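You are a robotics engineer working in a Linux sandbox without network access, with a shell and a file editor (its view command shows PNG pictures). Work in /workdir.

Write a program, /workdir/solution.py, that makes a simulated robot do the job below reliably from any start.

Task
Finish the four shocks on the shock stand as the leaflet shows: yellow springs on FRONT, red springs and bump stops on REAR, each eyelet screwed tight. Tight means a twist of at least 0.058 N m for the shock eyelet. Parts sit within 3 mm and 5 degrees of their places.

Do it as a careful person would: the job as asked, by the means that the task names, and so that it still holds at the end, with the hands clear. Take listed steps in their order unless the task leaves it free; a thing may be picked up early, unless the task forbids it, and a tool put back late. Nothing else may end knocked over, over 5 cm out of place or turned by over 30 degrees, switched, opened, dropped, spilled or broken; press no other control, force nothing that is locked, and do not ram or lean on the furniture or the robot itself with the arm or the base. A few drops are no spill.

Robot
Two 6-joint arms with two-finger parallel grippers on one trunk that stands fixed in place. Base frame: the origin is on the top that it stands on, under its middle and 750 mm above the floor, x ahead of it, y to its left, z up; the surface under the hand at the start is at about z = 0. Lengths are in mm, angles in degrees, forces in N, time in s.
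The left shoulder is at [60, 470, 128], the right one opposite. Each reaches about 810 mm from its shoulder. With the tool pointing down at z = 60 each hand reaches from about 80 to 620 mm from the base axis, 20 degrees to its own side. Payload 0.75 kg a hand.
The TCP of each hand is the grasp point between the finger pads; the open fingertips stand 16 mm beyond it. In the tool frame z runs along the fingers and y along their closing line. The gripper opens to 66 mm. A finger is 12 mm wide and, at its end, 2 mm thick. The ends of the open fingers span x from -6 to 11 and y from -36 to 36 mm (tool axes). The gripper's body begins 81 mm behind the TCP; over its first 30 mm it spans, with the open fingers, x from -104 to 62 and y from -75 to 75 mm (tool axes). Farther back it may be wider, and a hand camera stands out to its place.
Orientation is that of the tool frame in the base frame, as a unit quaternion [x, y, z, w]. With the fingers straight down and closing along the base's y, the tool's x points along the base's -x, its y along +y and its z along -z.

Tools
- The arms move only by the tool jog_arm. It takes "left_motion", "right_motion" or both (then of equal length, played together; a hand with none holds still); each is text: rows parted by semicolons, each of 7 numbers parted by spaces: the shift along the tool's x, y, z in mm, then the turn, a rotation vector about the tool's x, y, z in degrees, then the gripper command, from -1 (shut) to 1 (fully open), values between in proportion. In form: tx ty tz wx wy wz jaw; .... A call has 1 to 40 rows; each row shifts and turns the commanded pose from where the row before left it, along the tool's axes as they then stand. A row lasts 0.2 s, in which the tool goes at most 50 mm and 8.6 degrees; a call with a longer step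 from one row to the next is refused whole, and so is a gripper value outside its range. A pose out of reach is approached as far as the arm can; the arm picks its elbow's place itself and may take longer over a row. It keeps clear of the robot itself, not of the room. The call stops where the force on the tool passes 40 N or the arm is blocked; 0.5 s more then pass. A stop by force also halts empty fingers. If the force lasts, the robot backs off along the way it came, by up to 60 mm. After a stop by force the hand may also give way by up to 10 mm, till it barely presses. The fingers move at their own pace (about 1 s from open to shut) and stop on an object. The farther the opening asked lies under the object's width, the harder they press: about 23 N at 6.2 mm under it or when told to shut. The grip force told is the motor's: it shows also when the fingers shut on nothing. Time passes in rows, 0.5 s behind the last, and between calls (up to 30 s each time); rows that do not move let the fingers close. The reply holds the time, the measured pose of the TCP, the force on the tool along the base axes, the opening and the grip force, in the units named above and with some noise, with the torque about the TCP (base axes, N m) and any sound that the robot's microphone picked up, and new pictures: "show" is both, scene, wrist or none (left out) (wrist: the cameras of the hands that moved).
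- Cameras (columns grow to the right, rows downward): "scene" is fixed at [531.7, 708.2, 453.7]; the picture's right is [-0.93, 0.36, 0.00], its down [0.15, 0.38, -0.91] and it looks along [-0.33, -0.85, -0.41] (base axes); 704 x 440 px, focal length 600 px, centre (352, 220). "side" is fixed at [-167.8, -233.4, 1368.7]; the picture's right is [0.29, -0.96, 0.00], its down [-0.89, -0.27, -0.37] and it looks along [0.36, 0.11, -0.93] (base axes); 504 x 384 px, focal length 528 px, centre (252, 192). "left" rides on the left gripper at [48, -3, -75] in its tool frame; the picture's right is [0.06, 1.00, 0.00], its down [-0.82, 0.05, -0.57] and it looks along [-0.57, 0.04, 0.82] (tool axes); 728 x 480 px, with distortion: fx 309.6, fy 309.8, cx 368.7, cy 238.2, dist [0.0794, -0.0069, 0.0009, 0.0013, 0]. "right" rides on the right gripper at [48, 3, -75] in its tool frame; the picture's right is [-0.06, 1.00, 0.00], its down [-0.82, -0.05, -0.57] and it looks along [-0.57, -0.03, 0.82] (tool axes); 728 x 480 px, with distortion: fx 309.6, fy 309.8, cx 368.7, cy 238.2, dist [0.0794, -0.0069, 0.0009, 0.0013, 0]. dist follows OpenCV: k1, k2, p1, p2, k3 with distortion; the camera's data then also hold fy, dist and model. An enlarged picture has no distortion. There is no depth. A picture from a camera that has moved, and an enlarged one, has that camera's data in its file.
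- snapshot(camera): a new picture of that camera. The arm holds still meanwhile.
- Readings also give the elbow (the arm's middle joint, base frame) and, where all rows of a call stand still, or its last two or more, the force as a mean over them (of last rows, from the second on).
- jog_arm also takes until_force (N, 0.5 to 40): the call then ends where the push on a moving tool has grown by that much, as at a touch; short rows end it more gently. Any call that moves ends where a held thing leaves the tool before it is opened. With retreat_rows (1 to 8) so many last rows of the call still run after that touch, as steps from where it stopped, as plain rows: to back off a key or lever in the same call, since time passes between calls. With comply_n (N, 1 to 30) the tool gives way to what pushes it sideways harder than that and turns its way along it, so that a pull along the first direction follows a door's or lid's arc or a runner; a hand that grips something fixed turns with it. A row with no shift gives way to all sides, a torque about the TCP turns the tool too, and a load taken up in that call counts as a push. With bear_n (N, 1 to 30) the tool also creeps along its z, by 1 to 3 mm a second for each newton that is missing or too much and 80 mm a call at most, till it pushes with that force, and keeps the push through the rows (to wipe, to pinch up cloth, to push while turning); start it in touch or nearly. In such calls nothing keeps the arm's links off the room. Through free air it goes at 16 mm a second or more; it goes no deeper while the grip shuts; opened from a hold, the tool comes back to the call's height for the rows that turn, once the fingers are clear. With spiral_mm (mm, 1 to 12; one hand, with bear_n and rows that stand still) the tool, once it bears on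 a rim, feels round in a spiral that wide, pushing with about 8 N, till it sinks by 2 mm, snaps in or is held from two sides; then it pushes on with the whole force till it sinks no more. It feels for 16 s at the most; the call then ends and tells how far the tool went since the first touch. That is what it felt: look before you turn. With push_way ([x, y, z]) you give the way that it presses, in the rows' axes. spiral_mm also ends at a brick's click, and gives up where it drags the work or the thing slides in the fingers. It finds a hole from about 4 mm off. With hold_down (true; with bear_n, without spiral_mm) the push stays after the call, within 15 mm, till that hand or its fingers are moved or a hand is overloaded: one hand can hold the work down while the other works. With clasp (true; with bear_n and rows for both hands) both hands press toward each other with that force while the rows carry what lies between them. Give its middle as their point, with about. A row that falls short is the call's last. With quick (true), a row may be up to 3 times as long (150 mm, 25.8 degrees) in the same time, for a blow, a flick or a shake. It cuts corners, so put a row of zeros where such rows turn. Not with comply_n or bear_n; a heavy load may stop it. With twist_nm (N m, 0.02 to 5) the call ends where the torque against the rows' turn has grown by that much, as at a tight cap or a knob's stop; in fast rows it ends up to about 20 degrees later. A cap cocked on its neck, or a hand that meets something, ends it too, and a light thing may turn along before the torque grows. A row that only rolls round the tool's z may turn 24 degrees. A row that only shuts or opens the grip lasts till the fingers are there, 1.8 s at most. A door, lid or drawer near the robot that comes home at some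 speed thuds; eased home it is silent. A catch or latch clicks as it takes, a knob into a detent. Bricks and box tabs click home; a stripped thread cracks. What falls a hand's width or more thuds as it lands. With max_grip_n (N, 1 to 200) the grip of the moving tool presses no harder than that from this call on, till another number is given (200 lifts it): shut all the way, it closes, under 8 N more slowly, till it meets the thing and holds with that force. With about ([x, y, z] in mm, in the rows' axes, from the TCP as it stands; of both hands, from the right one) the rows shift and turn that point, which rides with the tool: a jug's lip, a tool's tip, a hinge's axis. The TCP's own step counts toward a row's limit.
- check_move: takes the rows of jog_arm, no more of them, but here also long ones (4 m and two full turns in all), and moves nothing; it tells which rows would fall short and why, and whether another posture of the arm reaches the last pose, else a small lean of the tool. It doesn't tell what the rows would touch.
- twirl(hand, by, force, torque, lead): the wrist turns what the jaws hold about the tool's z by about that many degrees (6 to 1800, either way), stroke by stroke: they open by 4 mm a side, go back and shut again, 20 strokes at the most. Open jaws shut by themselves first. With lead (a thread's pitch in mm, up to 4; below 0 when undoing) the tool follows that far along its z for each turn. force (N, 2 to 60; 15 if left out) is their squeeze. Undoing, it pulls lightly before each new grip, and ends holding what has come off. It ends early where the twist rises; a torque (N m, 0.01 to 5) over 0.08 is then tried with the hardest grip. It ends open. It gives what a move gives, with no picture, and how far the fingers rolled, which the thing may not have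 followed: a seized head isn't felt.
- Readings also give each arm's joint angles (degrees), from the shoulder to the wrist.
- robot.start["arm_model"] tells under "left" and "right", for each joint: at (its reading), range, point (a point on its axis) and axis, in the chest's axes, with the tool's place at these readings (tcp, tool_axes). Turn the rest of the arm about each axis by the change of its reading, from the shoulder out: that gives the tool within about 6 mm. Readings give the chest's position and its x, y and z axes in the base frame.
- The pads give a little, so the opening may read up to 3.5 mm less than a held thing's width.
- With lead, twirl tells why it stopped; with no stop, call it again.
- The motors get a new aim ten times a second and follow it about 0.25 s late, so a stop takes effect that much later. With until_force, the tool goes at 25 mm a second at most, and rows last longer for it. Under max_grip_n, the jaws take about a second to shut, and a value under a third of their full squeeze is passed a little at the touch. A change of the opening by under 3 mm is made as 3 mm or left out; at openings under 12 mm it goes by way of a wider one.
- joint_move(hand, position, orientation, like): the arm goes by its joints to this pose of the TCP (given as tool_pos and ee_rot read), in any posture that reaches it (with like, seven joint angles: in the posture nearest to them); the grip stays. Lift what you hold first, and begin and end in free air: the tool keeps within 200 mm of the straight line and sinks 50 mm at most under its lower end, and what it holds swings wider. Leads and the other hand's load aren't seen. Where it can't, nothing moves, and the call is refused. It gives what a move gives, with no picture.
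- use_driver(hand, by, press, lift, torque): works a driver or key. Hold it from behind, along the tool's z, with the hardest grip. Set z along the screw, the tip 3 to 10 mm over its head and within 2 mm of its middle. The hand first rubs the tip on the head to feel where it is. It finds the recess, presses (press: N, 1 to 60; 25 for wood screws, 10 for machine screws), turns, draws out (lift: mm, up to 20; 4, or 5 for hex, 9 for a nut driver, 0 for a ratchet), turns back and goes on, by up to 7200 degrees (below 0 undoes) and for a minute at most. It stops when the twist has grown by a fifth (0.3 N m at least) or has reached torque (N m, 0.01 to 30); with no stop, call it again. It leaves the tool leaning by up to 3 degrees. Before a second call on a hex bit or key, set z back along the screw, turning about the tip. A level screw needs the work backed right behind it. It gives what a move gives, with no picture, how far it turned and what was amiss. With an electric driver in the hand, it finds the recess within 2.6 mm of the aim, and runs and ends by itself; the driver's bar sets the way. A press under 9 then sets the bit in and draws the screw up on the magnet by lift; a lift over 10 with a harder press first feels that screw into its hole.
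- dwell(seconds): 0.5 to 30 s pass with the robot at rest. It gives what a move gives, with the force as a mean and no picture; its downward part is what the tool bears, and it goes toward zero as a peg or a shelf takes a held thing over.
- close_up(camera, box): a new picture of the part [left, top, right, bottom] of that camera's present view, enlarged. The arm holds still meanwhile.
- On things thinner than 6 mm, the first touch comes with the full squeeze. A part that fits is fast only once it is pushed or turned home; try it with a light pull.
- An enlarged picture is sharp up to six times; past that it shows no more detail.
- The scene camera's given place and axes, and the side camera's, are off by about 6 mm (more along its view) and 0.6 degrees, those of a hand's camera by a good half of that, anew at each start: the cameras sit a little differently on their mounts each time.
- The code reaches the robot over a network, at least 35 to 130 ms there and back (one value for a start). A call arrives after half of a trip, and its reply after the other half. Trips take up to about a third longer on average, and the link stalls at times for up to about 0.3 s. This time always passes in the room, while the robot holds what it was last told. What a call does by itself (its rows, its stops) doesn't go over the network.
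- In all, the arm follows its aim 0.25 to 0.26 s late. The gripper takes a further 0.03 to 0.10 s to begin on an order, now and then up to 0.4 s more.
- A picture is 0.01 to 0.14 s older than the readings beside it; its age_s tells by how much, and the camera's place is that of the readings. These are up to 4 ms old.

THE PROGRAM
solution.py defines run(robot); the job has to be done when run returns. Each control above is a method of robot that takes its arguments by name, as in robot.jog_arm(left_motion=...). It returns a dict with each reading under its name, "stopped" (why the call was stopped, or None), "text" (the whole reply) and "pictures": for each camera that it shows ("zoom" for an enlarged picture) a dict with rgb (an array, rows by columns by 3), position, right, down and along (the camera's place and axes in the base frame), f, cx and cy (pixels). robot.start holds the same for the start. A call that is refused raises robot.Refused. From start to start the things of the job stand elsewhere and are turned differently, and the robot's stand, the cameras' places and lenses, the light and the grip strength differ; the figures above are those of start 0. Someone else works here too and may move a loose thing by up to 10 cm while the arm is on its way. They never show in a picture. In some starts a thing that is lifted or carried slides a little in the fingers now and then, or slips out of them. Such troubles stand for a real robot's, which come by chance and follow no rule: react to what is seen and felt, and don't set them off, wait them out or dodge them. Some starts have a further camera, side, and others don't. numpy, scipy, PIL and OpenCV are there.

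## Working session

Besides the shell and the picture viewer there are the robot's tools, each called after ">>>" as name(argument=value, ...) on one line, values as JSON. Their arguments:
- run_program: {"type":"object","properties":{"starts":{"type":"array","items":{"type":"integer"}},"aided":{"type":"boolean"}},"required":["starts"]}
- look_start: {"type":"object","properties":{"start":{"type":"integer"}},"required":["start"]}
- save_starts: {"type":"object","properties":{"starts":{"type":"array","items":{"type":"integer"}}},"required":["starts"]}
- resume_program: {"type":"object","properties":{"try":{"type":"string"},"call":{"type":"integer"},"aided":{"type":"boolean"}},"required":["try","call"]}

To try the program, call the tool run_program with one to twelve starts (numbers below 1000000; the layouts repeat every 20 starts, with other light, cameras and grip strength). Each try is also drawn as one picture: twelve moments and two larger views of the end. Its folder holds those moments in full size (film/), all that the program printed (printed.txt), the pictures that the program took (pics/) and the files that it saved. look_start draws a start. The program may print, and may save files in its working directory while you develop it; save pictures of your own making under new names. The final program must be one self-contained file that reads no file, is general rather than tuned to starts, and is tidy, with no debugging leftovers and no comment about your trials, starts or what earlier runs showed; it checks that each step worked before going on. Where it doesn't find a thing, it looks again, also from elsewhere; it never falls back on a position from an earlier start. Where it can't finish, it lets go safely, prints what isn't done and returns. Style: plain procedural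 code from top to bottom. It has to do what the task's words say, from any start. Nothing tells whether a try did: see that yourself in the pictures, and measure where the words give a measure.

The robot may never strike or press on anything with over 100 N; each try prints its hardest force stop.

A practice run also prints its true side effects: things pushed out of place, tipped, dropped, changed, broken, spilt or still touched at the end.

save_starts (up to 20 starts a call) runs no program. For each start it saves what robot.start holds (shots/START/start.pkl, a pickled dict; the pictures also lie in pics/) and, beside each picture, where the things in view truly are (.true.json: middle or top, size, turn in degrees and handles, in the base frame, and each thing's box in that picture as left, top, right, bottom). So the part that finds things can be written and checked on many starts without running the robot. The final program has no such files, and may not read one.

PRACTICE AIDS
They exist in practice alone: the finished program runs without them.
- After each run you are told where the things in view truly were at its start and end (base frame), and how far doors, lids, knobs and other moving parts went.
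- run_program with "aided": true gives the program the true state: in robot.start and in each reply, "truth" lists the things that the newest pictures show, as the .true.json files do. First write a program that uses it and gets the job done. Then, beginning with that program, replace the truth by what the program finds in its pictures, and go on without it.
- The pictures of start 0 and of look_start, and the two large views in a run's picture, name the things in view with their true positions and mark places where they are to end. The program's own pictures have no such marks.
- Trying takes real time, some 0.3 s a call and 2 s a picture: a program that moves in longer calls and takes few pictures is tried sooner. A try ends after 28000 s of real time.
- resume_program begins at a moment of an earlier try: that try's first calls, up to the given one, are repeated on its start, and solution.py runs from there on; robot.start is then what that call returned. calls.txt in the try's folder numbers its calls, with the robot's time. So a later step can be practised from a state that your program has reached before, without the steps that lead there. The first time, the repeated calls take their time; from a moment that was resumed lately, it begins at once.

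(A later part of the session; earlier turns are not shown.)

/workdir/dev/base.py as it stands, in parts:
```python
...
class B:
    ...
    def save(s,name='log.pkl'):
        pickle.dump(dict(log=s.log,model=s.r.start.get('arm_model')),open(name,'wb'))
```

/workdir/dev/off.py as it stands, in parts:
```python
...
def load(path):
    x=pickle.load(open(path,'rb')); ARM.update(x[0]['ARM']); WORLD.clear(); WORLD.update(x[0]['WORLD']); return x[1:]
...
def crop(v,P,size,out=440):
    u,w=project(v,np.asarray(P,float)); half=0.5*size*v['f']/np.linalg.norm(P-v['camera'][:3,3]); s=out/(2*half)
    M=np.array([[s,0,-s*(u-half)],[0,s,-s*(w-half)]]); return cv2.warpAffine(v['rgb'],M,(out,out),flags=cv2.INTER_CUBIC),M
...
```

View /workdir/runs/050_start1006/film.png

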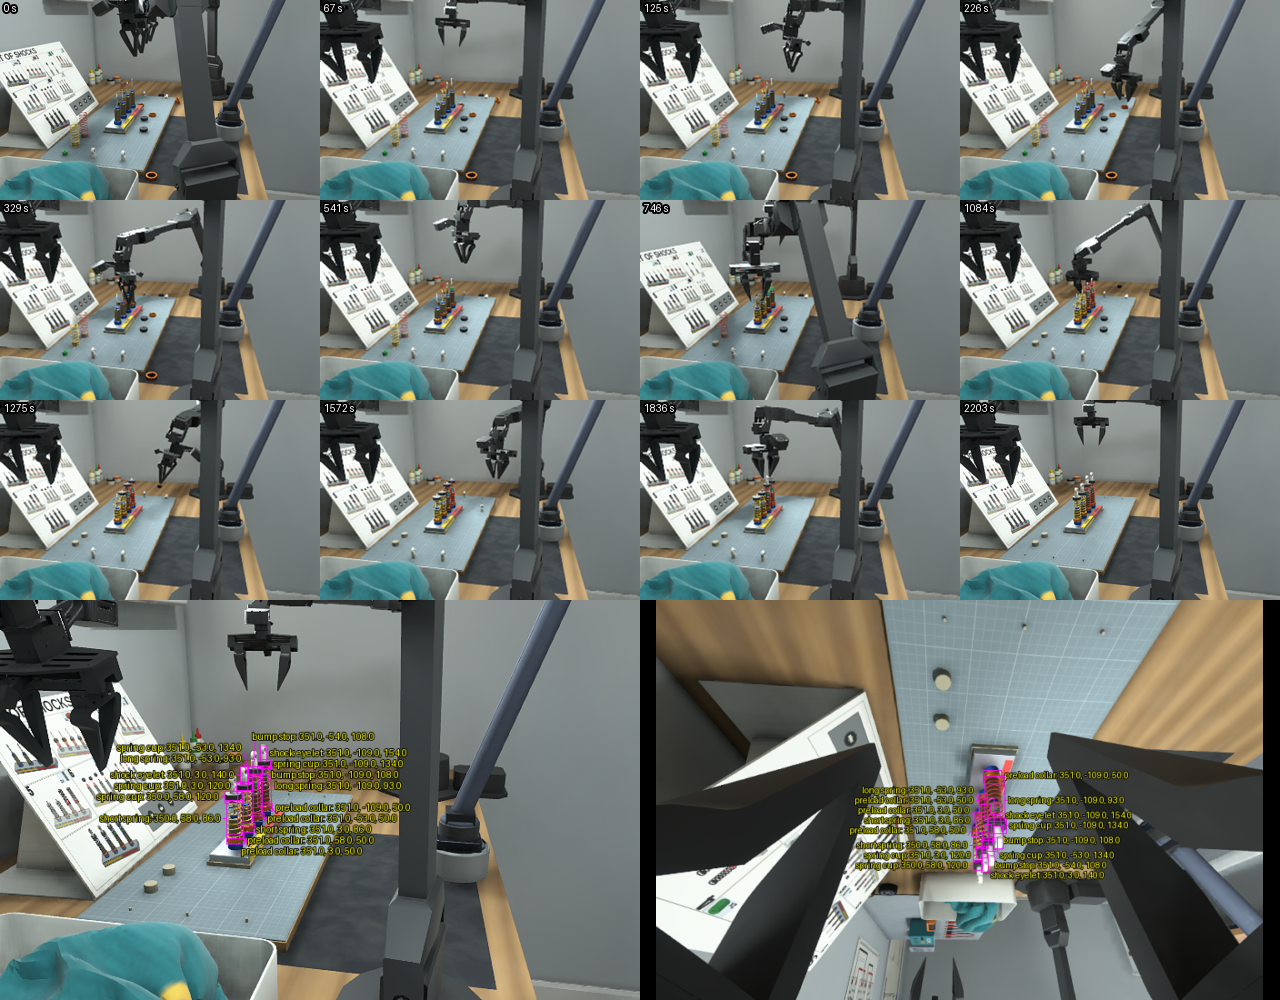

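```bash
cd /workdir && ls runs/050_start1000/pics | tail -8; cat > dev/ends.py <<'E'
import glob,sys
from PIL import Image,ImageDraw
ds=sorted(glob.glob('/workdir/runs/%s_start*'%sys.argv[1]))
W,H=320,300
sheet=Image.new('RGB',(W*4,H*((len(ds)+3)//4)))
import numpy as np
for i,d in enumerate(ds):
    f=sorted(glob.glob(d+'/film/*'))[-1]
    im=Image.open(f).convert('RGB'); a=np.asarray(im).astype(int)
    m=(a[...,2]>a[...,0]+45)&(a[...,2]>a[...,1]+35)&(a[...,0]<70); m[:, 380:]=False; m[:120]=False; m[330:]=False
    ys,xs=np.nonzero(m); cx,cy=(int(np.median(xs)),int(np.median(ys))) if len(xs) else (250,220)
    t=im.crop((cx-65,cy-100,cx+85,cy+41)).resize((W,H),Image.LANCZOS); ImageDraw.Draw(t).text((4,4),d[-4:],fill=(255,255,0))
    sheet.paste(t,(W*(i%4),H*(i//4)))
sheet.save('/workdir/v/ends_%s.png'%sys.argv[1])
E
python3 dev/ends.py 050; python3 dev/t60.py 049 043 | cut -c1-190
```

```text
894_zoom.json
894_zoom.png
895_zoom.json
895_zoom.png
941_left.json
941_left.png
942_zoom.json
942_zoom.png
043 501 r lean 0 dep 4.5 z 3.3 yaw 135 z0  1.7 z1  1.5 end   1.7 z -0.0 |  -32:0.04  -15:0.07   -0:0.16
043 501 l lean 6 dep 4.6 z 3.1 yaw 136 z0  3.4 z1  3.0 end  -0.5 z 0.3 |  -32:0.03  -14:0.05   -0:0.15
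043 501 l lean 0 dep 4.6 z 2.9 yaw 135 z0  1.6 z1  2.1 end  -1.3 z 0.1 |  -31:0.03  -13:0.09   -0:0.12
043 501 l lean 0 dep 4.7 z 2.9 yaw 135 z0  1.2 z1  1.4 end  -0.2 z 0.2 |  -30:0.01  -13:0.06   -0:0.12
043 506 r lean 0 dep  z 2.9 yaw 136 z0  0.6 z1  0.6 end -15.9 z -0.3 |  -32:0.02  -14:0.05   -0:0.04   18:0.12
043 506 r lean 0 dep 4.6 z 2.9 yaw 135 z0 -0.8 z1 -1.0 end   5.5 z -0.3 |  -35:0.02  -17:0.07   -0:0.12
043 506 l lean 5 dep 4.8 z 2.9 yaw 137 z0 -0.3 z1 -0.8 end   1.2 z -0.3 |  -33:0.04  -15:0.10   -0:0.15
043 506 l lean 0 dep 4.4 z 3.2 yaw 135 z0 -2.4 z1 -2.0 end  -1.1 z 0.6 |  -31:0.05  -13:0.08   -0:0.10    9:0.12
043 514 r lean 0 dep  z 3.0 yaw 136 z0 -1.3 z1 -1.3 end   2.0 z -0.0 |  -35:0.03  -17:0.06   -0:0.18
043 514 r lean 6 dep 2.8 4.8 z 2.8 yaw 137 z0 -1.4 z1 -1.2 end   0.9 z -0.2 |  -39:0.02  -21:0.06   -3:0.13   -0:0.11
043 514 l lean 0 dep 4.6 z 2.8 yaw 136 z0  1.4 z1  1.5 end  -2.2 z 0.3 |  -32:0.03  -14:0.06   -0:0.11
043 514 l lean 0 dep 4.8 z 2.7 yaw 136 z0  0.3 z1  0.6 end   0.3 z 0.4 |  -32:0.05  -15:0.12   -0:0.16
043 527 r lean 0 dep  z 3.0 yaw 135 z0 -2.2 z1 -1.9 end   2.2 z 0.3 |  -30:0.04  -12:0.11   -0:0.13
043 527 r lean 0 dep 4.7 z 2.9 yaw 138 z0  1.7 z1  1.7 end   2.4 z -0.1 |  -35:0.04  -17:0.11   -0:0.15
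043 527 r lean 0 dep 2.2 4.7 z 2.9 yaw 136 z0 -1.5 z1 -1.5 end   2.3 z 0.2 |  -39:-0.01  -21:0.05   -3:0.13   -0:0.12
043 527 l lean 4 dep 4.7 z 3.1 yaw 136 z0 -2.5 z1 -2.3 end   3.3 z 0.0 |  -32:0.05  -14:0.09   -0:0.18
043 532 r lean 0 dep  z 3.0 yaw 136 z0  0.2 z1  0.1 end   5.2 z -0.1 |  -33:0.03  -15:0.09   -0:0.16
043 532 r lean 0 dep 4.7 z 2.7 yaw 136 z0  0.1 z1 -0.2 end   7.1 z 0.1 |  -38:0.03  -20:0.07   -2:0.15
043 532 r lean 0 dep 4.6 z 3.0 yaw 136 z0  0.6 z1  0.5 end  -2.5 z 0.3 |  -41:0.04  -23:0.05   -5:0.11   -0:0.10    9:0.12
043 548 r lean 0 dep 4.8 z 2.8 yaw 137 z0  0.8 z1  1.0 end   0.3 z 0.5 |  -38:0.03  -20:0.06   -2:0.14    0:0.13
043 548 r lean 6 dep  z 2.7 yaw 137 z0  1.4 z1  1.4 end -15.8 z -0.9 |  -41:-0.01  -23:0.04   -5:0.07    0:0.08   13:0.18
043 548 l lean 0 dep 4.7 z 3.3 yaw 134 z0  1.1 z1  1.1 end  -0.7 z 0.4 |  -30:0.04  -13:0.09   -0:0.15
043 548 l lean 0 dep 4.4 z 3.2 yaw 136 z0 -0.2 z1 -0.3 end   2.5 z 0.2 |  -32:0.05  -14:0.09   -0:0.14
043 603 r lean 0 dep 4.7 z 2.9 yaw 136 z0 -1.8 z1 -1.6 end   0.6 z 0.0 |  -36:0.02  -18:0.04   -1:0.11
043 603 r lean 5 dep 1.2 4.2 z 2.9 yaw 136 z0  1.0 z1  1.0 end -10.7 z -0.2 |  -39:-0.01  -22:0.03   -4:0.12   -0:0.09   11:0.15
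043 603 l lean 0 dep 4.7 z 2.9 yaw 136 z0  0.7 z1  0.9 end   0.5 z 0.2 |  -32:0.03  -14:0.06    0:0.12
043 603 l lean 0 dep 4.6 z 2.9 yaw 135 z0  1.0 z1  0.8 end   1.7 z -0.1 |  -32:0.05  -14:0.09    0:0.15
043 611 r lean 0 dep 4.6 z 3.0 yaw 136 z0 -1.3 z1 -1.2 end  -0.2 z -0.0 |  -37:0.05  -19:0.07   -1:0.14
043 611 l lean 6 dep 4.8 z 3.0 yaw 136 z0 -0.9 z1 -2.1 end -25.7 z 1.2 |  -33:-0.01  -15:0.02   -0:0.04   18:0.10   27:0.14
043 611 l lean 0 dep 4.8 z 2.9 yaw 136 z0 -0.5 z1 -0.4 end   0.7 z -0.0 |  -32:0.04  -14:0.08   -0:0.15
043 611 l lean 0 dep 4.8 z 2.8 yaw 136 z0  0.7 z1  0.6 end   1.4 z 0.1 |  -32:0.04  -14:0.10    0:0.14
043 705 r lean 0 dep 4.5 z 3.0 yaw 135 z0 -1.8 z1 -1.6 end -16.0 z 0.6 |  -33:0.01  -15:0.03    0:0.05   18:0.15
043 705 r lean 0 dep 4.6 z 2.9 yaw 136 z0  1.5 z1  1.5 end  -0.9 z -0.6 |  -37:0.04  -20:0.09   -2:0.14
043 705 r lean 0 dep 1.6 4.7 z 2.9 yaw 136 z0  0.4 z1  0.7 end   1.3 z 0.3 |  -41:0.04  -23:0.06   -5:0.13   -0:0.13
043 705 l lean 3 dep 4.6 z 2.9 yaw 137 z0  1.9 z1  2.2 end   0.7 z 0.4 |  -33:0.04  -15:0.08   -0:0.12
043 709 r lean 0 dep 4.7 z 2.8 yaw 137 z0 -0.3 z1  0.1 end   1.4 z 0.1 |  -34:0.02  -16:0.07   -0:0.15
043 709 l lean 7 dep 4.8 z 2.9 yaw 136 z0  0.7 z1  0.5 end  -1.2 z 0.6 |  -32:0.05  -14:0.09   -0:0.17
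043 709 l lean 0 dep 4.5 z 2.9 yaw 136 z0  1.2 z1  1.6 end -18.3 z 0.3 |  -32:0.03  -14:0.04   -0:0.06   18:0.12
043 709 l lean 0 dep 4.7 z 2.8 yaw 136 z0  0.6 z1  0.9 end  -0.3 z 0.2 |  -32:0.06  -14:0.08   -0:0.13
043 717 r lean 0 dep 4.7 z 3.0 yaw 135 z0 -0.4 z1 -0.8 end  -1.7 z 0.4 |  -31:0.03  -13:0.09   -0:0.15
043 717 r lean 7 dep 4.4 z 3.0 yaw 137 z0 -0.7 z1 -0.5 end   0.7 z 0.1 |  -34:0.03  -16:0.09   -0:0.16
043 717 l lean 0 dep 4.8 z 2.9 yaw 136 z0 -1.3 z1 -1.3 end -18.5 z 0.4 |  -32:0.04  -14:0.05    0:0.07   18:0.14
043 717 l lean 0 dep 4.6 z 2.8 yaw 136 z0  0.5 z1  0.5 end   1.2 z -0.3 |  -31:0.03  -14:0.09   -0:0.14
043 718 r lean 0 dep 1.5 4.5 z 3.3 yaw 136 z0 -0.5 z1 -0.4 end   2.8 z -0.1 |  -37:0.02  -19:0.04   -2:0.12
043 718 r lean 4 dep 4.2 z 3.2 yaw 138 z0  0.2 z1  0.3 end  -0.4 z 1.2 |  -40:0.03  -22:0.04   -5:0.14    0:0.11
043 718 l lean 0 dep 4.7 z 3.0 yaw 136 z0 -2.5 z1 -2.3 end  -0.9 z 0.6 |  -32:0.03  -14:0.07   -0:0.13
043 718 l lean 0 dep 4.7 z 2.9 yaw 136 z0 -0.7 z1 -0.5 end   2.0 z -0.2 |  -32:0.01  -13:0.07   -0:0.13
049 532 r lean 0 dep 4.1 z 3.3 yaw 136 z0 -2.6 z1 -2.6 end -13.8 z 0.9 |  -32:0.04  -14:0.04   -0:0.07   18:0.14
049 532 r lean 0 dep 4.5 z 3.1 yaw 136 z0  0.2 z1  0.4 end   2.3 z 0.1 |  -37:0.03  -19:0.05   -1:0.14
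049 532 r lean 0 dep 4.8 z 2.9 yaw 137 z0  1.5 z1  1.5 end  -2.8 z -0.4 |  -41:0.04  -23:0.06   -5:0.11   -0:0.11
049 532 l lean 4 dep 4.9 z 2.8 yaw 136 z0  0.7 z1  0.7 end  -0.2 z 0.3 |  -32:0.05  -14:0.06    0:0.11
049 801 r lean 0 dep 4.7 z 2.8 yaw 136 z0 -2.0 z1 -2.0 end  -0.8 z -0.3 |  -33:0.03  -15:0.10   -0:0.15
049 801 l lean 7 dep 4.6 z 3.1 yaw 136 z0  2.5 z1  2.0 end  -1.0 z 0.6 |  -32:0.03  -14:0.07   -0:0.14
049 801 l lean 0 dep 4.6 z 3.0 yaw 135 z0 -0.4 z1 -0.2 end   2.0 z 0.6 |  -31:0.04  -13:0.08   -0:0.14
049 801 l lean 0 dep 1.7 4.7 z 3.0 yaw 135 z0 -0.2 z1  0.1 end   3.0 z 0.5 |  -32:0.04  -13:0.06   -0:0.11
049 807 r lean 0 dep 4.7 z 2.9 yaw 137 z0 -2.7 z1 -2.4 end   1.0 z -0.1 |  -32:0.02  -14:0.06   -1:0.16
049 807 r lean 0 dep 4.8 z 2.9 yaw 138 z0 -1.4 z1 -1.3 end -11.1 z -0.4 |  -35:0.04  -17:0.03   -0:0.08   13:0.15
049 807 r lean 0 dep 1.9 4.7 z 3.0 yaw 138 z0 -1.5 z1 -1.5 end   0.2 z -0.0 |  -39:-0.01  -21:0.05   -3:0.16    0:0.14
049 807 l lean 4 dep 5.0 z 2.6 yaw 136 z0  0.3 z1  0.2 end   1.0 z 0.0 |  -32:0.05  -14:0.09   -0:0.16
049 813 r lean 0 dep 4.6 z 3.0 yaw 136 z0  0.0 z1  0.1 end  -7.8 z 0.2 |  -34:0.02  -16:0.05   -0:0.09   11:0.10
049 813 r lean 6 dep 4.7 z 3.0 yaw 137 z0  4.2 z1 -2.0 end   1.6 z -0.2 |  -37:0.00  -19:0.03   -1:0.11
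049 813 l lean 0 dep 4.7 z 2.9 yaw 140 z0  0.8 z1  0.9 end  -2.1 z 0.1 |  -36:0.01  -18:0.07    0:0.13
049 813 l lean 0 dep 4.7 z 2.8 yaw 137 z0 -0.1 z1  0.1 end   1.4 z 0.2 |  -33:0.03  -15:0.06   -0:0.11
049 824 r lean 0 dep 4.7 z 2.8 yaw 136 z0  0.2 z1  0.4 end  -1.0 z 0.4 |  -33:0.02  -15:0.08    0:0.15
049 824 l lean 7 dep 4.8 z 3.0 yaw 138 z0 -0.1 z1 -0.2 end  -0.2 z 0.2 |  -34:0.03  -16:0.08   -0:0.13
049 824 l lean 0 dep 4.3 z 3.3 yaw 135 z0 -0.5 z1 -0.6 end   1.2 z 0.0 |  -31:0.04  -13:0.09    0:0.14
049 824 l lean 0 dep 4.1 z 3.2 yaw 135 z0  0.7 z1  1.0 end  -5.7 z -0.4 |  -31:0.04  -13:0.09   -0:0.10    9:0.16
049 827 r lean 0 dep 4.8 z 2.8 yaw 136 z0  0.9 z1  0.9 end -16.0 z 0.5 |  -32:-0.00  -14:0.04   -0:0.07   18:0.10   27:0.09
049 827 r lean 0 dep 1.8 4.8 z 2.8 yaw 135 z0  1.3 z1  1.5 end  -1.5 z -0.5 |  -35:0.03  -17:0.06   -0:0.12
049 827 r lean 0 dep 4.8 z 3.1 yaw 135 z0 -0.5 z1 -1.0 end -14.0 z -0.0 |  -39:-0.00  -21:0.04   -3:0.06    0:0.08   14:0.13
049 827 l lean 4 dep 4.8 z 2.8 yaw 137 z0 -1.8 z1 -1.6 end  -0.7 z 0.2 |  -32:0.03  -15:0.08   -0:0.11
049 833 r lean 0 dep 3.7 z 2.9 yaw 137 z0  0.5 z1  0.4 end  -0.5 z 0.0 |  -34:0.01  -16:0.09   -0:0.09   11:0.11
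049 833 r lean 6 dep 4.8 z 2.9 yaw 137 z0 -0.6 z1 -0.4 end  -9.7 z -0.4 |  -38:-0.01  -20:0.01   -2:0.09    9:0.17
049 833 l lean 0 dep 4.7 z 2.9 yaw 137 z0  0.3 z1  0.3 end   3.0 z 0.4 |  -33:0.05  -15:0.06   -0:0.11
049 833 l lean 0 dep 4.3 z 3.1 yaw 135 z0 -0.0 z1 -0.1 end   1.0 z 0.0 |  -31:0.04  -13:0.08   -0:0.08   15:0.11
049 842 r lean 0 dep 4.6 z 2.7 yaw 137 z0  1.3 z1  1.4 end -11.3 z 0.6 |  -33:0.01  -15:0.04   -0:0.08   14:0.17
049 842 r lean 0 dep 4.7 z 2.8 yaw 135 z0  1.5 z1  1.4 end -13.3 z -0.0 |  -33:0.03  -16:0.04   -0:0.09   12:0.12
049 842 r lean 0 dep 4.7 z 3.0 yaw 138 z0 -1.0 z1 -1.0 end   4.4 z -0.0 |  -37:0.04  -20:0.08   -2:0.17
049 842 l lean 3 dep 1.7 4.8 z 2.8 yaw 139 z0  1.1 z1  1.5 end   0.9 z 0.6 |  -35:0.06  -17:0.07   -0:0.17
049 846 r lean 0 dep 4.2 z 3.4 yaw 136 z0 -1.3 z1 -1.5 end  -0.2 z 0.4 |  -32:0.03  -14:0.08   -0:0.13
049 846 r lean 0 dep 4.3 z 3.3 yaw 136 z0 -1.8 z1 -2.1 end   0.2 z 0.1 |  -35:0.02  -17:0.06   -0:0.16
049 846 l lean 5 dep 4.7 z 3.0 yaw 137 z0 -2.5 z1 -2.7 end   0.0 z 0.3 |  -33:0.06  -15:0.07   -0:0.15
049 846 l lean 0 dep 4.4 z 3.0 yaw 134 z0  1.4 z1  1.2 end  -2.2 z 0.5 |  -30:0.04  -12:0.07   -0:0.12
049 868 r lean 0 dep 4.6 z 2.7 yaw 135 z0  2.5 z1  2.6 end   0.8 z 0.7 |  -38:0.03  -20:0.06   -2:0.15    0:0.14
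049 868 r lean 6 dep 1.7 2.0 4.9 z 2.7 yaw 136 z0 -4.0 z1  1.3 end  -0.7 z -0.5 |  -41:0.02  -23:0.06   -5:0.11   -0:0.12
049 868 l lean 0 dep 4.7 z 2.7 yaw 137 z0 -0.2 z1  0.3 end  -0.0 z 0.7 |  -32:0.03  -14:0.09   -0:0.15
049 868 l lean 0 dep 4.8 z 2.9 yaw 136 z0 -0.6 z1 -0.1 end   0.2 z -0.4 |  -32:0.04  -14:0.10   -0:0.15
049 876 r lean 0 dep 4.8 z 3.0 yaw 136 z0 -2.2 z1 -2.0 end   1.0 z -0.0 |  -37:0.04  -19:0.09   -1:0.14
049 876 r lean 6 dep 4.7 z 2.9 yaw 133 z0 -0.9 z1 -0.9 end  -1.4 z -0.1 |  -41:-0.01  -23:0.02   -5:0.10    0:0.14
049 876 l lean 0 dep 4.5 z 2.9 yaw 135 z0 -0.6 z1 -0.6 end   2.0 z 0.0 |  -31:0.05  -14:0.11    0:0.16
049 876 l lean 0 dep 4.7 z 2.9 yaw 136 z0  1.3 z1  1.8 end  -0.5 z 0.6 |  -32:0.07  -14:0.08   -0:0.19
049 892 r lean 0 dep 4.3 z 3.2 yaw 136 z0  1.0 z1  1.1 end   0.8 z -0.0 |  -32:0.02  -15:0.07   -0:0.14
049 892 r lean 0 dep 4.5 z 3.2 yaw 137 z0  0.7 z1  0.6 end   0.7 z -0.1 |  -37:0.05  -19:0.08   -1:0.16
049 892 r lean 0 dep 4.6 z 3.1 yaw 136 z0 -2.4 z1 -1.0 end   8.2 z 0.1 |  -41:-0.01  -23:0.02   -5:-0.01   -0:0.00   18:0.02   36:-0.02   54:-0.01   72:0.01  -90:-0.00  -72:0.02  -54:-0.01  
049 892 l lean 4 dep 4.7 z 2.9 yaw 136 z0  3.0 z1  3.2 end   2.0 z -0.4 |  -32:0.04  -14:0.06   -0:0.13
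```

View /workdir/v/ends_050.png

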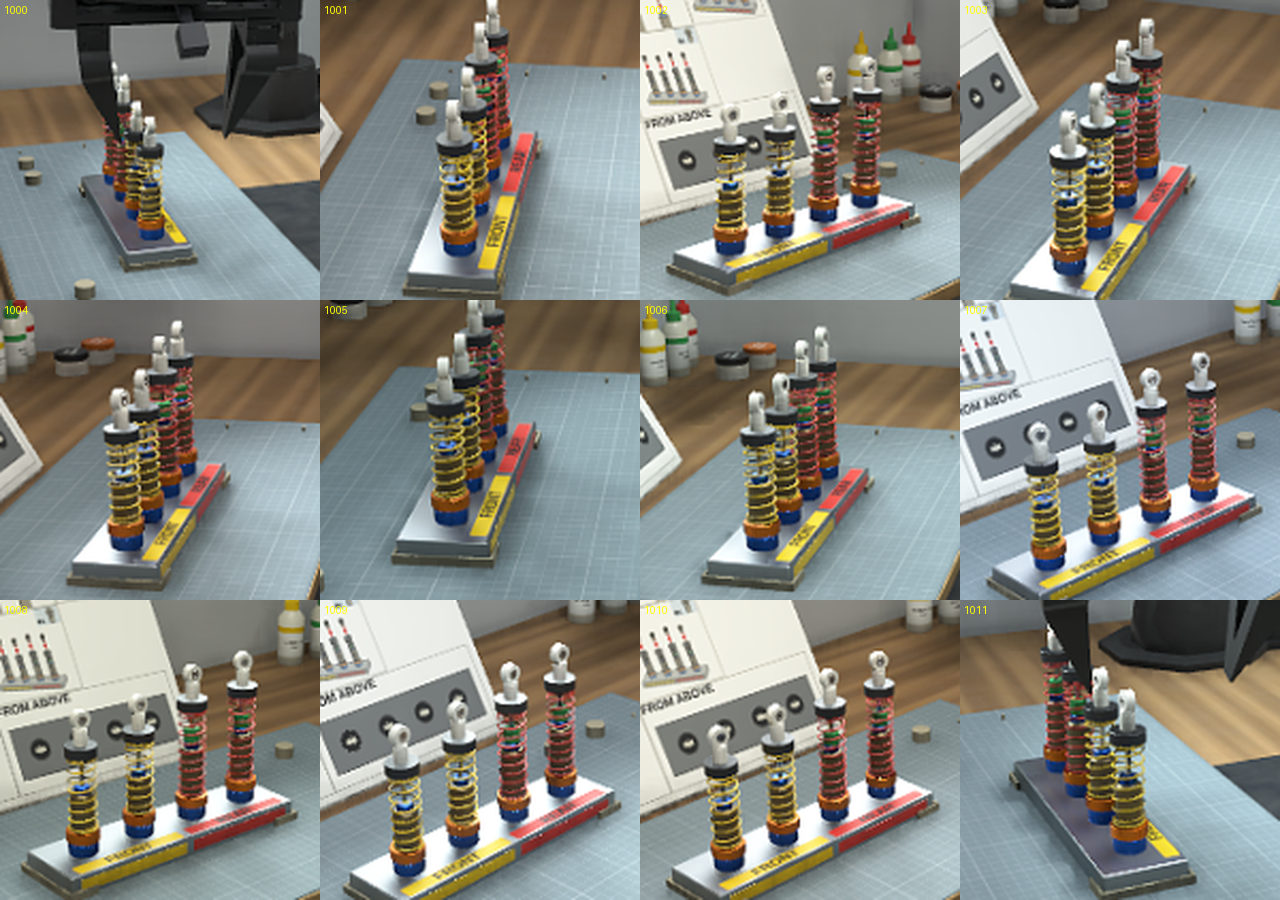

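```bash
cd /workdir && ls v | head -80; ls v | grep -i leaf; ls runs | head -30; python3 - <<'E'
import json
t=json.load(open('/workdir/shots/800/pics/'+[f for f in __import__('os').listdir('/workdir/shots/800/pics') if f.endswith('true.json')][0])) if __import__('os').path.isdir('/workdir/shots/800/pics') else None
print(str(t)[:1500])
E
ls shots/800
```

```text
a.png
a.txt
a20.pkl
a21.pkl
a22.pkl
a23.pkl
a24.pkl
a25.pkl
a26.pkl
a27.pkl
a28.pkl
a29.pkl
a30.pkl
a31.pkl
a32.pkl
a33.pkl
a34.pkl
a35.pkl
a36.pkl
a37.pkl
a38.pkl
a39.pkl
b.png
b.txt
ends_050.png
eyelet_cases.pkl
eyelet_cues.pkl
eyelet_recs.pkl
fits.pkl
good_031.py
good_050.py
m20.pkl
m21.pkl
m22.pkl
m23.pkl
m24.pkl
m25.pkl
m26.pkl
m27.pkl
m28.pkl
m29.pkl
m30.pkl
m31.pkl
m32.pkl
m33.pkl
m34.pkl
m35.pkl
m36.pkl
m37.pkl
m38.pkl
m39.pkl
maps
o1.txt
o2.txt
parts20.pkl
parts21.pkl
parts22.pkl
parts23.pkl
parts24.pkl
parts25.pkl
parts26.pkl
parts27.pkl
parts28.pkl
parts29.pkl
parts30.pkl
parts31.pkl
parts32.pkl
parts33.pkl
parts34.pkl
parts35.pkl
parts36.pkl
parts37.pkl
parts38.pkl
parts39.pkl
rows.pkl
scenes0.png
scenes12.png
scenes18.png
scenes6.png
sides.png
002_start0
003_start0
004_start0
004_start1
005_start0
006_start0
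007_start0
008_start1
008_start2
009_start0
010_start0
011_start0
012_start0
013_start0
014_start0
014_start1
015_start0
016_start0
017_start0
018_start0
019_start0
020_start0
021_start0
022_start0
022_start5
023_start20
023_start21
023_start22
023_start23
023_start24
{'time_s': 0.0, 'things': [{'name': 'preload collar', 'centre': [323.0, 152.0, 21.0], 'size': [27.0, 27.0, 9.0], 'yaw': -65.0, 'tilt': 0, 'foot_top_z': [16.0, 25.0], 'box': [171, 160, 181, 170]}, {'name': 'short spring', 'centre': [430.0, 143.0, 47.0], 'size': [24.0, 24.0, 62.0], 'yaw': -90.0, 'tilt': 0, 'foot_top_z': [16.0, 78.0], 'box': [191, 123, 201, 139]}, {'name': 'spring cup', 'centre': [465.0, 4.0, 22.0], 'size': [26.0, 25.0, 12.0], 'yaw': -97.0, 'tilt': 0, 'foot_top_z': [16.0, 29.0], 'box': [241, 139, 250, 148]}, {'name': 'preload collar', 'centre': [512.0, -398.0, 5.0], 'size': [27.0, 27.0, 9.0], 'yaw': 167.0, 'tilt': 0, 'foot_top_z': [0.0, 9.0], 'box': [377, 183, 387, 194]}, {'name': 'short spring', 'centre': [437.0, -215.0, 47.0], 'size': [24.0, 24.0, 62.0], 'yaw': -131.0, 'tilt': 0, 'foot_top_z': [16.0, 78.0]}, {'name': 'spring cup', 'centre': [379.0, -405.0, 6.0], 'size': [26.0, 25.0, 12.0], 'yaw': 147.0, 'tilt': 0, 'foot_top_z': [0.0, 13.0], 'box': [363, 225, 373, 235]}, {'name': 'preload collar', 'centre': [384.0, 96.0, 21.0], 'size': [27.0, 27.0, 9.0], 'yaw': -44.0, 'tilt': 0, 'foot_top_z': [16.0, 25.0], 'box': [199, 150, 209, 159]}, {'name': 'long spring', 'centre': [430.0, 85.0, 54.0], 'size': [24.0, 24.0, 76.0], 'yaw': -90.0, 'tilt': 0, 'foot_top_z': [16.0, 92.0], 'box': [209, 128, 219, 147]}, {'name': 'spring cup', 'centre': [213.0, 78.0, 22.0], 'size': [26.0, 25.0, 12.0], 'yaw': -136.0, 'tilt': 0, 'foot_top_z': [16.0, 29.0], 'box': [176, 203, 186, 213]},
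pics
start.pkl
```

```bash
cd /workdir && for r in 002 003 004 005; do for d in runs/${r}_start*; do echo $d $(ls $d/pics | grep zoom.png | tr '\n' ' '); done; done; python3 - <<'E'
import json,glob
for f in glob.glob('/workdir/shots/800/pics/*.true.json'):
    t=json.load(open(f)); print(f,[k for k in t], set(x['name'] for x in t['things']), set(k for x in t['things'] for k in x))
E
```

```text
runs/002_start0 001_zoom.png 002_zoom.png 003_zoom.png 004_zoom.png 005_zoom.png 006_zoom.png 007_zoom.png 008_zoom.png 009_zoom.png 010_zoom.png
runs/003_start0 095_zoom.png
runs/004_start0
runs/004_start1
runs/005_start0
/workdir/shots/800/pics/000_side.true.json ['time_s', 'things'] {'preload collar', 'shock eyelet', 'spring cup', 'short spring', 'long spring', 'bump stop'} {'box', 'foot_top_z', 'name', 'centre', 'size', 'tilt', 'yaw'}
/workdir/shots/800/pics/000_scene.true.json ['time_s', 'things'] {'preload collar', 'shock eyelet', 'spring cup', 'short spring', 'long spring', 'bump stop'} {'box', 'foot_top_z', 'name', 'centre', 'size', 'tilt', 'yaw'}
/workdir/shots/800/pics/000_right.true.json ['time_s', 'things'] {'preload collar', 'shock eyelet', 'spring cup', 'short spring', 'long spring', 'bump stop'} {'box', 'foot_top_z', 'name', 'centre', 'size', 'tilt', 'yaw'}
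/workdir/shots/800/pics/000_left.true.json ['time_s', 'things'] {'preload collar', 'shock eyelet', 'spring cup', 'short spring', 'long spring', 'bump stop'} {'box', 'foot_top_z', 'name', 'centre', 'size', 'tilt', 'yaw'}
```

```bash
cd /workdir && python3 - <<'E'
from PIL import Image
ims=[Image.open('/workdir/runs/002_start0/pics/%03d_zoom.png'%i).convert('RGB') for i in range(1,11)]
s=Image.new('RGB',(1280,720))
for i,m in enumerate(ims): s.paste(m.resize((320,240)),(320*(i%4),240*(i//4)))
s.save('/workdir/v/a.png'); print([m.size for m in ims])
E
```

```text
[(504, 384), (504, 384), (504, 384), (504, 384), (504, 384), (704, 440), (704, 440), (728, 479), (728, 479), (728, 479)]
```

View /workdir/v/a.png

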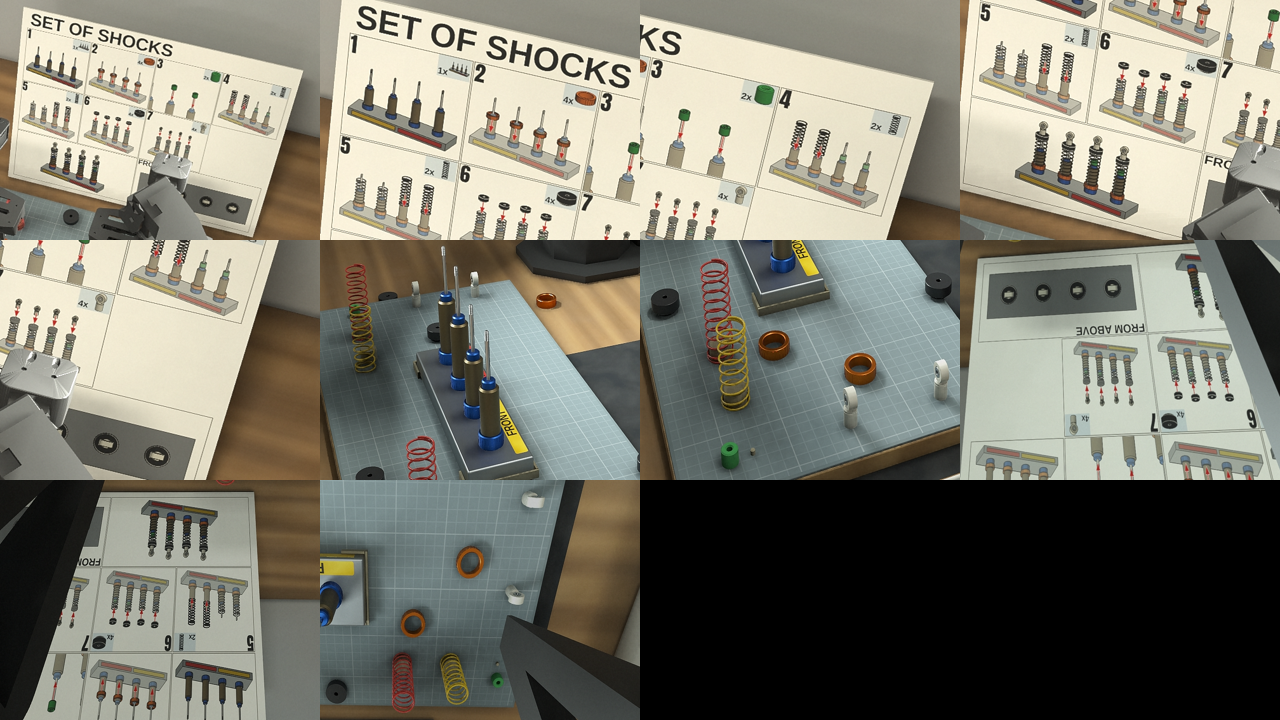

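```bash
cd /workdir; cat > dev/t80.py <<'E'
import glob,re,sys,numpy as np,pickle
def nums(l): return [float(x) for x in re.findall(r'-?\d+\.\d+',l)]
def cases(runs):
  for d in sorted(sum([glob.glob('/workdir/runs/%s_start*'%r) for r in runs],[])):
    try: L=open(d+'/log.txt').read().splitlines()
    except: continue
    cur=None
    for l in L:
        w=l.split()
        if len(w)<3: continue
        if w[2]=='mount' and w[3]=='eyelet': cur=dict(d=d[14:].replace('_start',' '),S=[],on=[],depth=[],lines=[])
        if cur is None: continue
        cur['lines'].append(l)
        if w[2]=='on' and w[4]=='eyelet':
            n=nums(l); cur['on'].append((n[2],n[5]))
            if 'done' in cur: yield cur; cur=None; continue
        if w[2]=='ring': cur['hand']=w[3]; cur['lean']=nums(l)[1]
        if w[2]=='screw': cur['S'].append(nums(l))
        if w[2]=='tight': cur['done']=1; cur['tight']=nums(l)
if __name__=='__main__':
  C=list(cases(sys.argv[1:]))
  print([l for l in C[0]['lines'] if ' screw ' in l or ' tight ' in l][-3:])
  for late in (0,1):
    print('late' if late else 'normal')
    for c in C:
        end=c['on'][-1][1]-90
        if (end<-5)!=late or (not late and np.random.rand()>0.2): continue
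        S=np.array(c['S']); flats=S[0,2]
        print(c['d'],c['hand'][0],'%.0f'%c['lean'],'end %5.1f'%end,'fr %.3f'%np.median(c['tight'][2:-2]),'|',' '.join('%3.0f: t%.2f g%.1f j%.0f;'%(-s[-1],s[4],s[2]-flats,s[1]) for s in S if s[0]>1441)[:150])
E
python3 dev/t80.py 049 043 042
```

```text
[' 650 1085 screw 1482.55 -34.30 6.30 0.13 0.10 [ 0.39  1.07 -1.70] 0.12', ' 654 1092 screw 1491.75 -25.17 6.60 0.20 0.15 [ 0.19  0.82 -1.63] -8.97', ' 654 1092 tight 1491.75 6.60 [ 0.04  0.04  0.08  0.07  0.06  0.07  0.09  0.06  0.03  0.07] 0.15 -8.97']
normal
042 421 l 7 end  -1.0 fr 0.060 | -33: t0.02 g0.0 j1; -15: t0.10 g0.3 j19;   0: t0.15 g0.9 j35;
042 85 r 0 end   2.5 fr 0.065 | -33: t0.03 g0.0 j-68; -15: t0.07 g0.0 j-50;  -1: t0.17 g0.6 j-35;
042 92 r 0 end   1.4 fr 0.065 | -37: t0.03 g0.0 j-67; -19: t0.05 g0.2 j-49;  -2: t0.10 g0.4 j-32;
042 92 r 0 end   0.7 fr 0.055 | -41: t0.03 g0.0 j-68; -23: t0.06 g0.2 j-50;  -5: t0.11 g0.2 j-32;   0: t0.11 g0.4 j-26;
042 93 l 0 end  -3.9 fr 0.050 | -33: t0.05 g0.0 j3; -15: t0.10 g0.0 j21;   0: t0.15 g0.0 j36;
042 93 l 0 end   1.3 fr 0.060 | -33: t0.03 g0.0 j8; -15: t0.08 g0.2 j25;  -0: t0.12 g0.5 j40;
042 95 l 0 end   0.7 fr 0.050 | -32: t0.04 g0.0 j12; -14: t0.07 g0.0 j30;  -0: t0.12 g0.4 j44;
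042 98 l 0 end   2.8 fr 0.080 | -32: t0.02 g0.0 j7; -13: t0.08 g0.0 j25;  -0: t0.15 g0.4 j38;
043 501 l 6 end  -0.5 fr 0.060 | -32: t0.03 g0.2 j3; -14: t0.05 g0.2 j21;  -0: t0.15 g0.6 j34;
043 506 r 0 end   5.5 fr 0.065 | -35: t0.02 g0.2 j-67; -17: t0.07 g0.2 j-49;  -0: t0.12 g1.1 j-33;
043 514 r 0 end   2.0 fr 0.060 | -35: t0.03 g0.0 j-67; -17: t0.06 g0.0 j-49;  -0: t0.18 g0.8 j-32;
043 514 l 0 end  -2.2 fr 0.070 | -32: t0.03 g0.0 j9; -14: t0.06 g0.0 j27;  -0: t0.11 g0.4 j41;
043 548 l 0 end  -0.7 fr 0.050 | -30: t0.04 g0.0 j9; -13: t0.09 g0.1 j27;  -0: t0.15 g0.5 j39;
043 603 r 0 end   0.6 fr 0.075 | -36: t0.02 g0.0 j-68; -18: t0.04 g0.0 j-50;  -1: t0.11 g0.0 j-32;
043 603 l 0 end   0.5 fr 0.060 | -32: t0.03 g0.0 j10; -14: t0.06 g0.2 j28;   0: t0.12 g0.6 j42;
043 611 l 0 end   0.7 fr 0.060 | -32: t0.04 g0.0 j8; -14: t0.08 g0.0 j26;  -0: t0.15 g0.4 j39;
043 709 r 0 end   1.4 fr 0.080 | -34: t0.02 g0.0 j-68; -16: t0.07 g0.0 j-49;  -0: t0.15 g0.6 j-34;
043 709 l 0 end  -0.3 fr 0.060 | -32: t0.06 g0.0 j12; -14: t0.08 g0.0 j30;  -0: t0.13 g0.0 j44;
049 532 r 0 end   2.3 fr 0.050 | -37: t0.03 g0.0 j-67; -19: t0.05 g0.0 j-50;  -1: t0.14 g0.4 j-32;
049 532 l 4 end  -0.2 fr 0.070 | -32: t0.05 g0.0 j5; -14: t0.06 g0.2 j23;   0: t0.11 g0.3 j38;
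049 801 l 7 end  -1.0 fr 0.060 | -32: t0.03 g0.0 j2; -14: t0.07 g0.0 j20;  -0: t0.14 g0.3 j34;
049 801 l 0 end   2.0 fr 0.050 | -31: t0.04 g0.0 j6; -13: t0.08 g0.0 j25;  -0: t0.14 g0.6 j37;
049 807 r 0 end   0.2 fr 0.065 | -39: t-0.01 g0.0 j-68; -21: t0.05 g0.0 j-49;  -3: t0.16 g0.4 j-32;   0: t0.14 g0.7 j-29;
049 813 l 0 end   1.4 fr 0.060 | -33: t0.03 g0.1 j8; -15: t0.06 g0.1 j26;  -0: t0.11 g0.4 j40;
049 824 r 0 end  -1.0 fr 0.070 | -33: t0.02 g0.2 j-68; -15: t0.08 g0.2 j-49;   0: t0.15 g0.6 j-34;
049 824 l 7 end  -0.2 fr 0.060 | -34: t0.03 g0.0 j1; -16: t0.08 g0.0 j19;  -0: t0.13 g0.2 j34;
049 833 r 0 end  -0.5 fr 0.075 | -34: t0.01 g0.0 j-67; -16: t0.09 g0.0 j-49;  -0: t0.09 g0.6 j-33;  11: t0.11 g1.9 j-22;
late
042 421 r 0 end  -8.4 fr 0.065 | -33: t0.02 g0.0 j-67; -15: t0.07 g0.3 j-49;  -0: t0.10 g0.3 j-34;   9: t0.15 g0.6 j-25;
042 84 l 0 end  -5.7 fr 0.080 | -32: t0.02 g0.0 j5; -14: t0.08 g0.2 j23;  -0: t0.10 g0.4 j37;   9: t0.14 g1.0 j47;
042 89 r 0 end -17.3 fr 0.090 | -34: t-0.01 g0.0 j-67; -16: t0.01 g0.0 j-49;  -0: t0.05 g0.0 j-34;  18: t0.12 g0.6 j-16;
042 93 r 0 end -12.8 fr 0.070 | -34: t0.00 g0.0 j-67; -16: t0.05 g0.0 j-50;   0: t0.07 g0.2 j-33;  16: t0.21 g0.8 j-17;
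042 93 r 6 end -12.9 fr 0.070 | -38: t-0.00 g0.0 j-68; -20: t0.03 g0.0 j-49;  -2: t0.03 g0.2 j-32;  16: t0.15 g0.8 j-14;
042 96 r 6 end  -5.2 fr 0.065 | -41: t0.01 g-0.2 j-68; -23: t0.05 g0.0 j-50;  -5: t0.11 g0.0 j-32;  -0: t0.13 g0.0 j-27;
042 96 l 0 end -13.9 fr 0.070 | -31: t0.01 g0.0 j10; -13: t0.04 g0.0 j28;  -0: t0.07 g0.0 j41;  18: t0.15 g0.5 j59;
042 98 r 4 end  -7.5 fr 0.075 | -40: t-0.03 g-0.4 j-67; -22: t0.03 g-0.4 j-50;  -4: t0.06 g0.0 j-31;   0: t0.09 g0.0 j-27;  10: t0.10 g0.7 j-17;
042 98 l 0 end -15.4 fr 0.080 | -32: t0.01 g0.0 j3; -14: t0.01 g0.0 j21;   0: t0.07 g0.0 j35;  17: t0.10 g0.7 j52;
043 506 r 0 end -15.9 fr 0.060 | -32: t0.02 g0.0 j-68; -14: t0.05 g0.0 j-50;  -0: t0.04 g0.0 j-37;  18: t0.12 g0.2 j-19;
043 548 r 6 end -15.8 fr 0.065 | -41: t-0.01 g0.0 j-67; -23: t0.04 g0.0 j-49;  -5: t0.07 g0.0 j-32;   0: t0.08 g0.0 j-26;  13: t0.18 g0.3 j-13;
043 603 r 5 end -10.7 fr 0.080 | -39: t-0.01 g0.0 j-67; -22: t0.03 g0.0 j-50;  -4: t0.12 g0.0 j-32;  -0: t0.09 g0.0 j-28;  11: t0.15 g0.2 j-17;
043 611 l 6 end -25.7 fr 0.070 | -33: t-0.01 g0.0 j4; -15: t0.02 g0.0 j22;  -0: t0.04 g0.0 j36;  18: t0.10 g0.7 j54;  27: t0.14 g0.7 j64;
043 705 r 0 end -16.0 fr 0.060 | -33: t0.01 g0.0 j-68; -15: t0.03 g0.0 j-49;   0: t0.05 g0.0 j-34;  18: t0.15 g0.6 j-17;
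043 709 l 0 end -18.3 fr 0.060 | -32: t0.03 g0.0 j8; -14: t0.04 g0.0 j27;  -0: t0.06 g0.0 j40;  18: t0.12 g0.3 j59;
043 717 l 0 end -18.5 fr 0.070 | -32: t0.04 g0.3 j6; -14: t0.05 g0.3 j24;   0: t0.07 g0.3 j38;  18: t0.14 g0.9 j56;
049 532 r 0 end -13.8 fr 0.040 | -32: t0.04 g0.0 j-67; -14: t0.04 g0.2 j-49;  -0: t0.07 g0.2 j-35;  18: t0.14 g0.9 j-17;
049 807 r 0 end -11.1 fr 0.040 | -35: t0.04 g0.0 j-67; -17: t0.03 g0.0 j-49;  -0: t0.08 g0.0 j-33;  13: t0.15 g0.4 j-19;
049 813 r 0 end  -7.8 fr 0.080 | -34: t0.02 g-0.1 j-67; -16: t0.05 g-0.1 j-49;  -0: t0.09 g0.0 j-34;  11: t0.10 g1.0 j-22;
049 824 l 0 end  -5.7 fr 0.065 | -31: t0.04 g0.0 j11; -13: t0.09 g0.0 j30;  -0: t0.10 g0.0 j42;   9: t0.16 g0.7 j51;
049 827 r 0 end -16.0 fr 0.065 | -32: t-0.00 g-0.3 j-68; -14: t0.04 g-0.3 j-50;  -0: t0.07 g0.0 j-37;  18: t0.10 g0.9 j-19;  27: t0.09 g1.8 j-10;
049 827 r 0 end -14.0 fr 0.050 | -39: t-0.00 g0.0 j-67; -21: t0.04 g0.0 j-49;  -3: t0.06 g0.3 j-31;   0: t0.08 g0.3 j-28;  14: t0.13 g0.6 j-14;
049 833 r 6 end  -9.7 fr 0.095 | -38: t-0.01 g-0.3 j-67; -20: t0.01 g-0.3 j-49;  -2: t0.09 g-0.3 j-31;   9: t0.17 g-0.3 j-21;
049 842 r 0 end -11.3 fr 0.060 | -33: t0.01 g0.0 j-71; -15: t0.04 g0.0 j-54;  -0: t0.08 g0.0 j-39;  14: t0.17 g0.4 j-24;
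049 842 r 0 end -13.3 fr 0.050 | -33: t0.03 g0.0 j-67; -16: t0.04 g0.0 j-49;  -0: t0.09 g0.0 j-34;  12: t0.12 g0.4 j-22;
```

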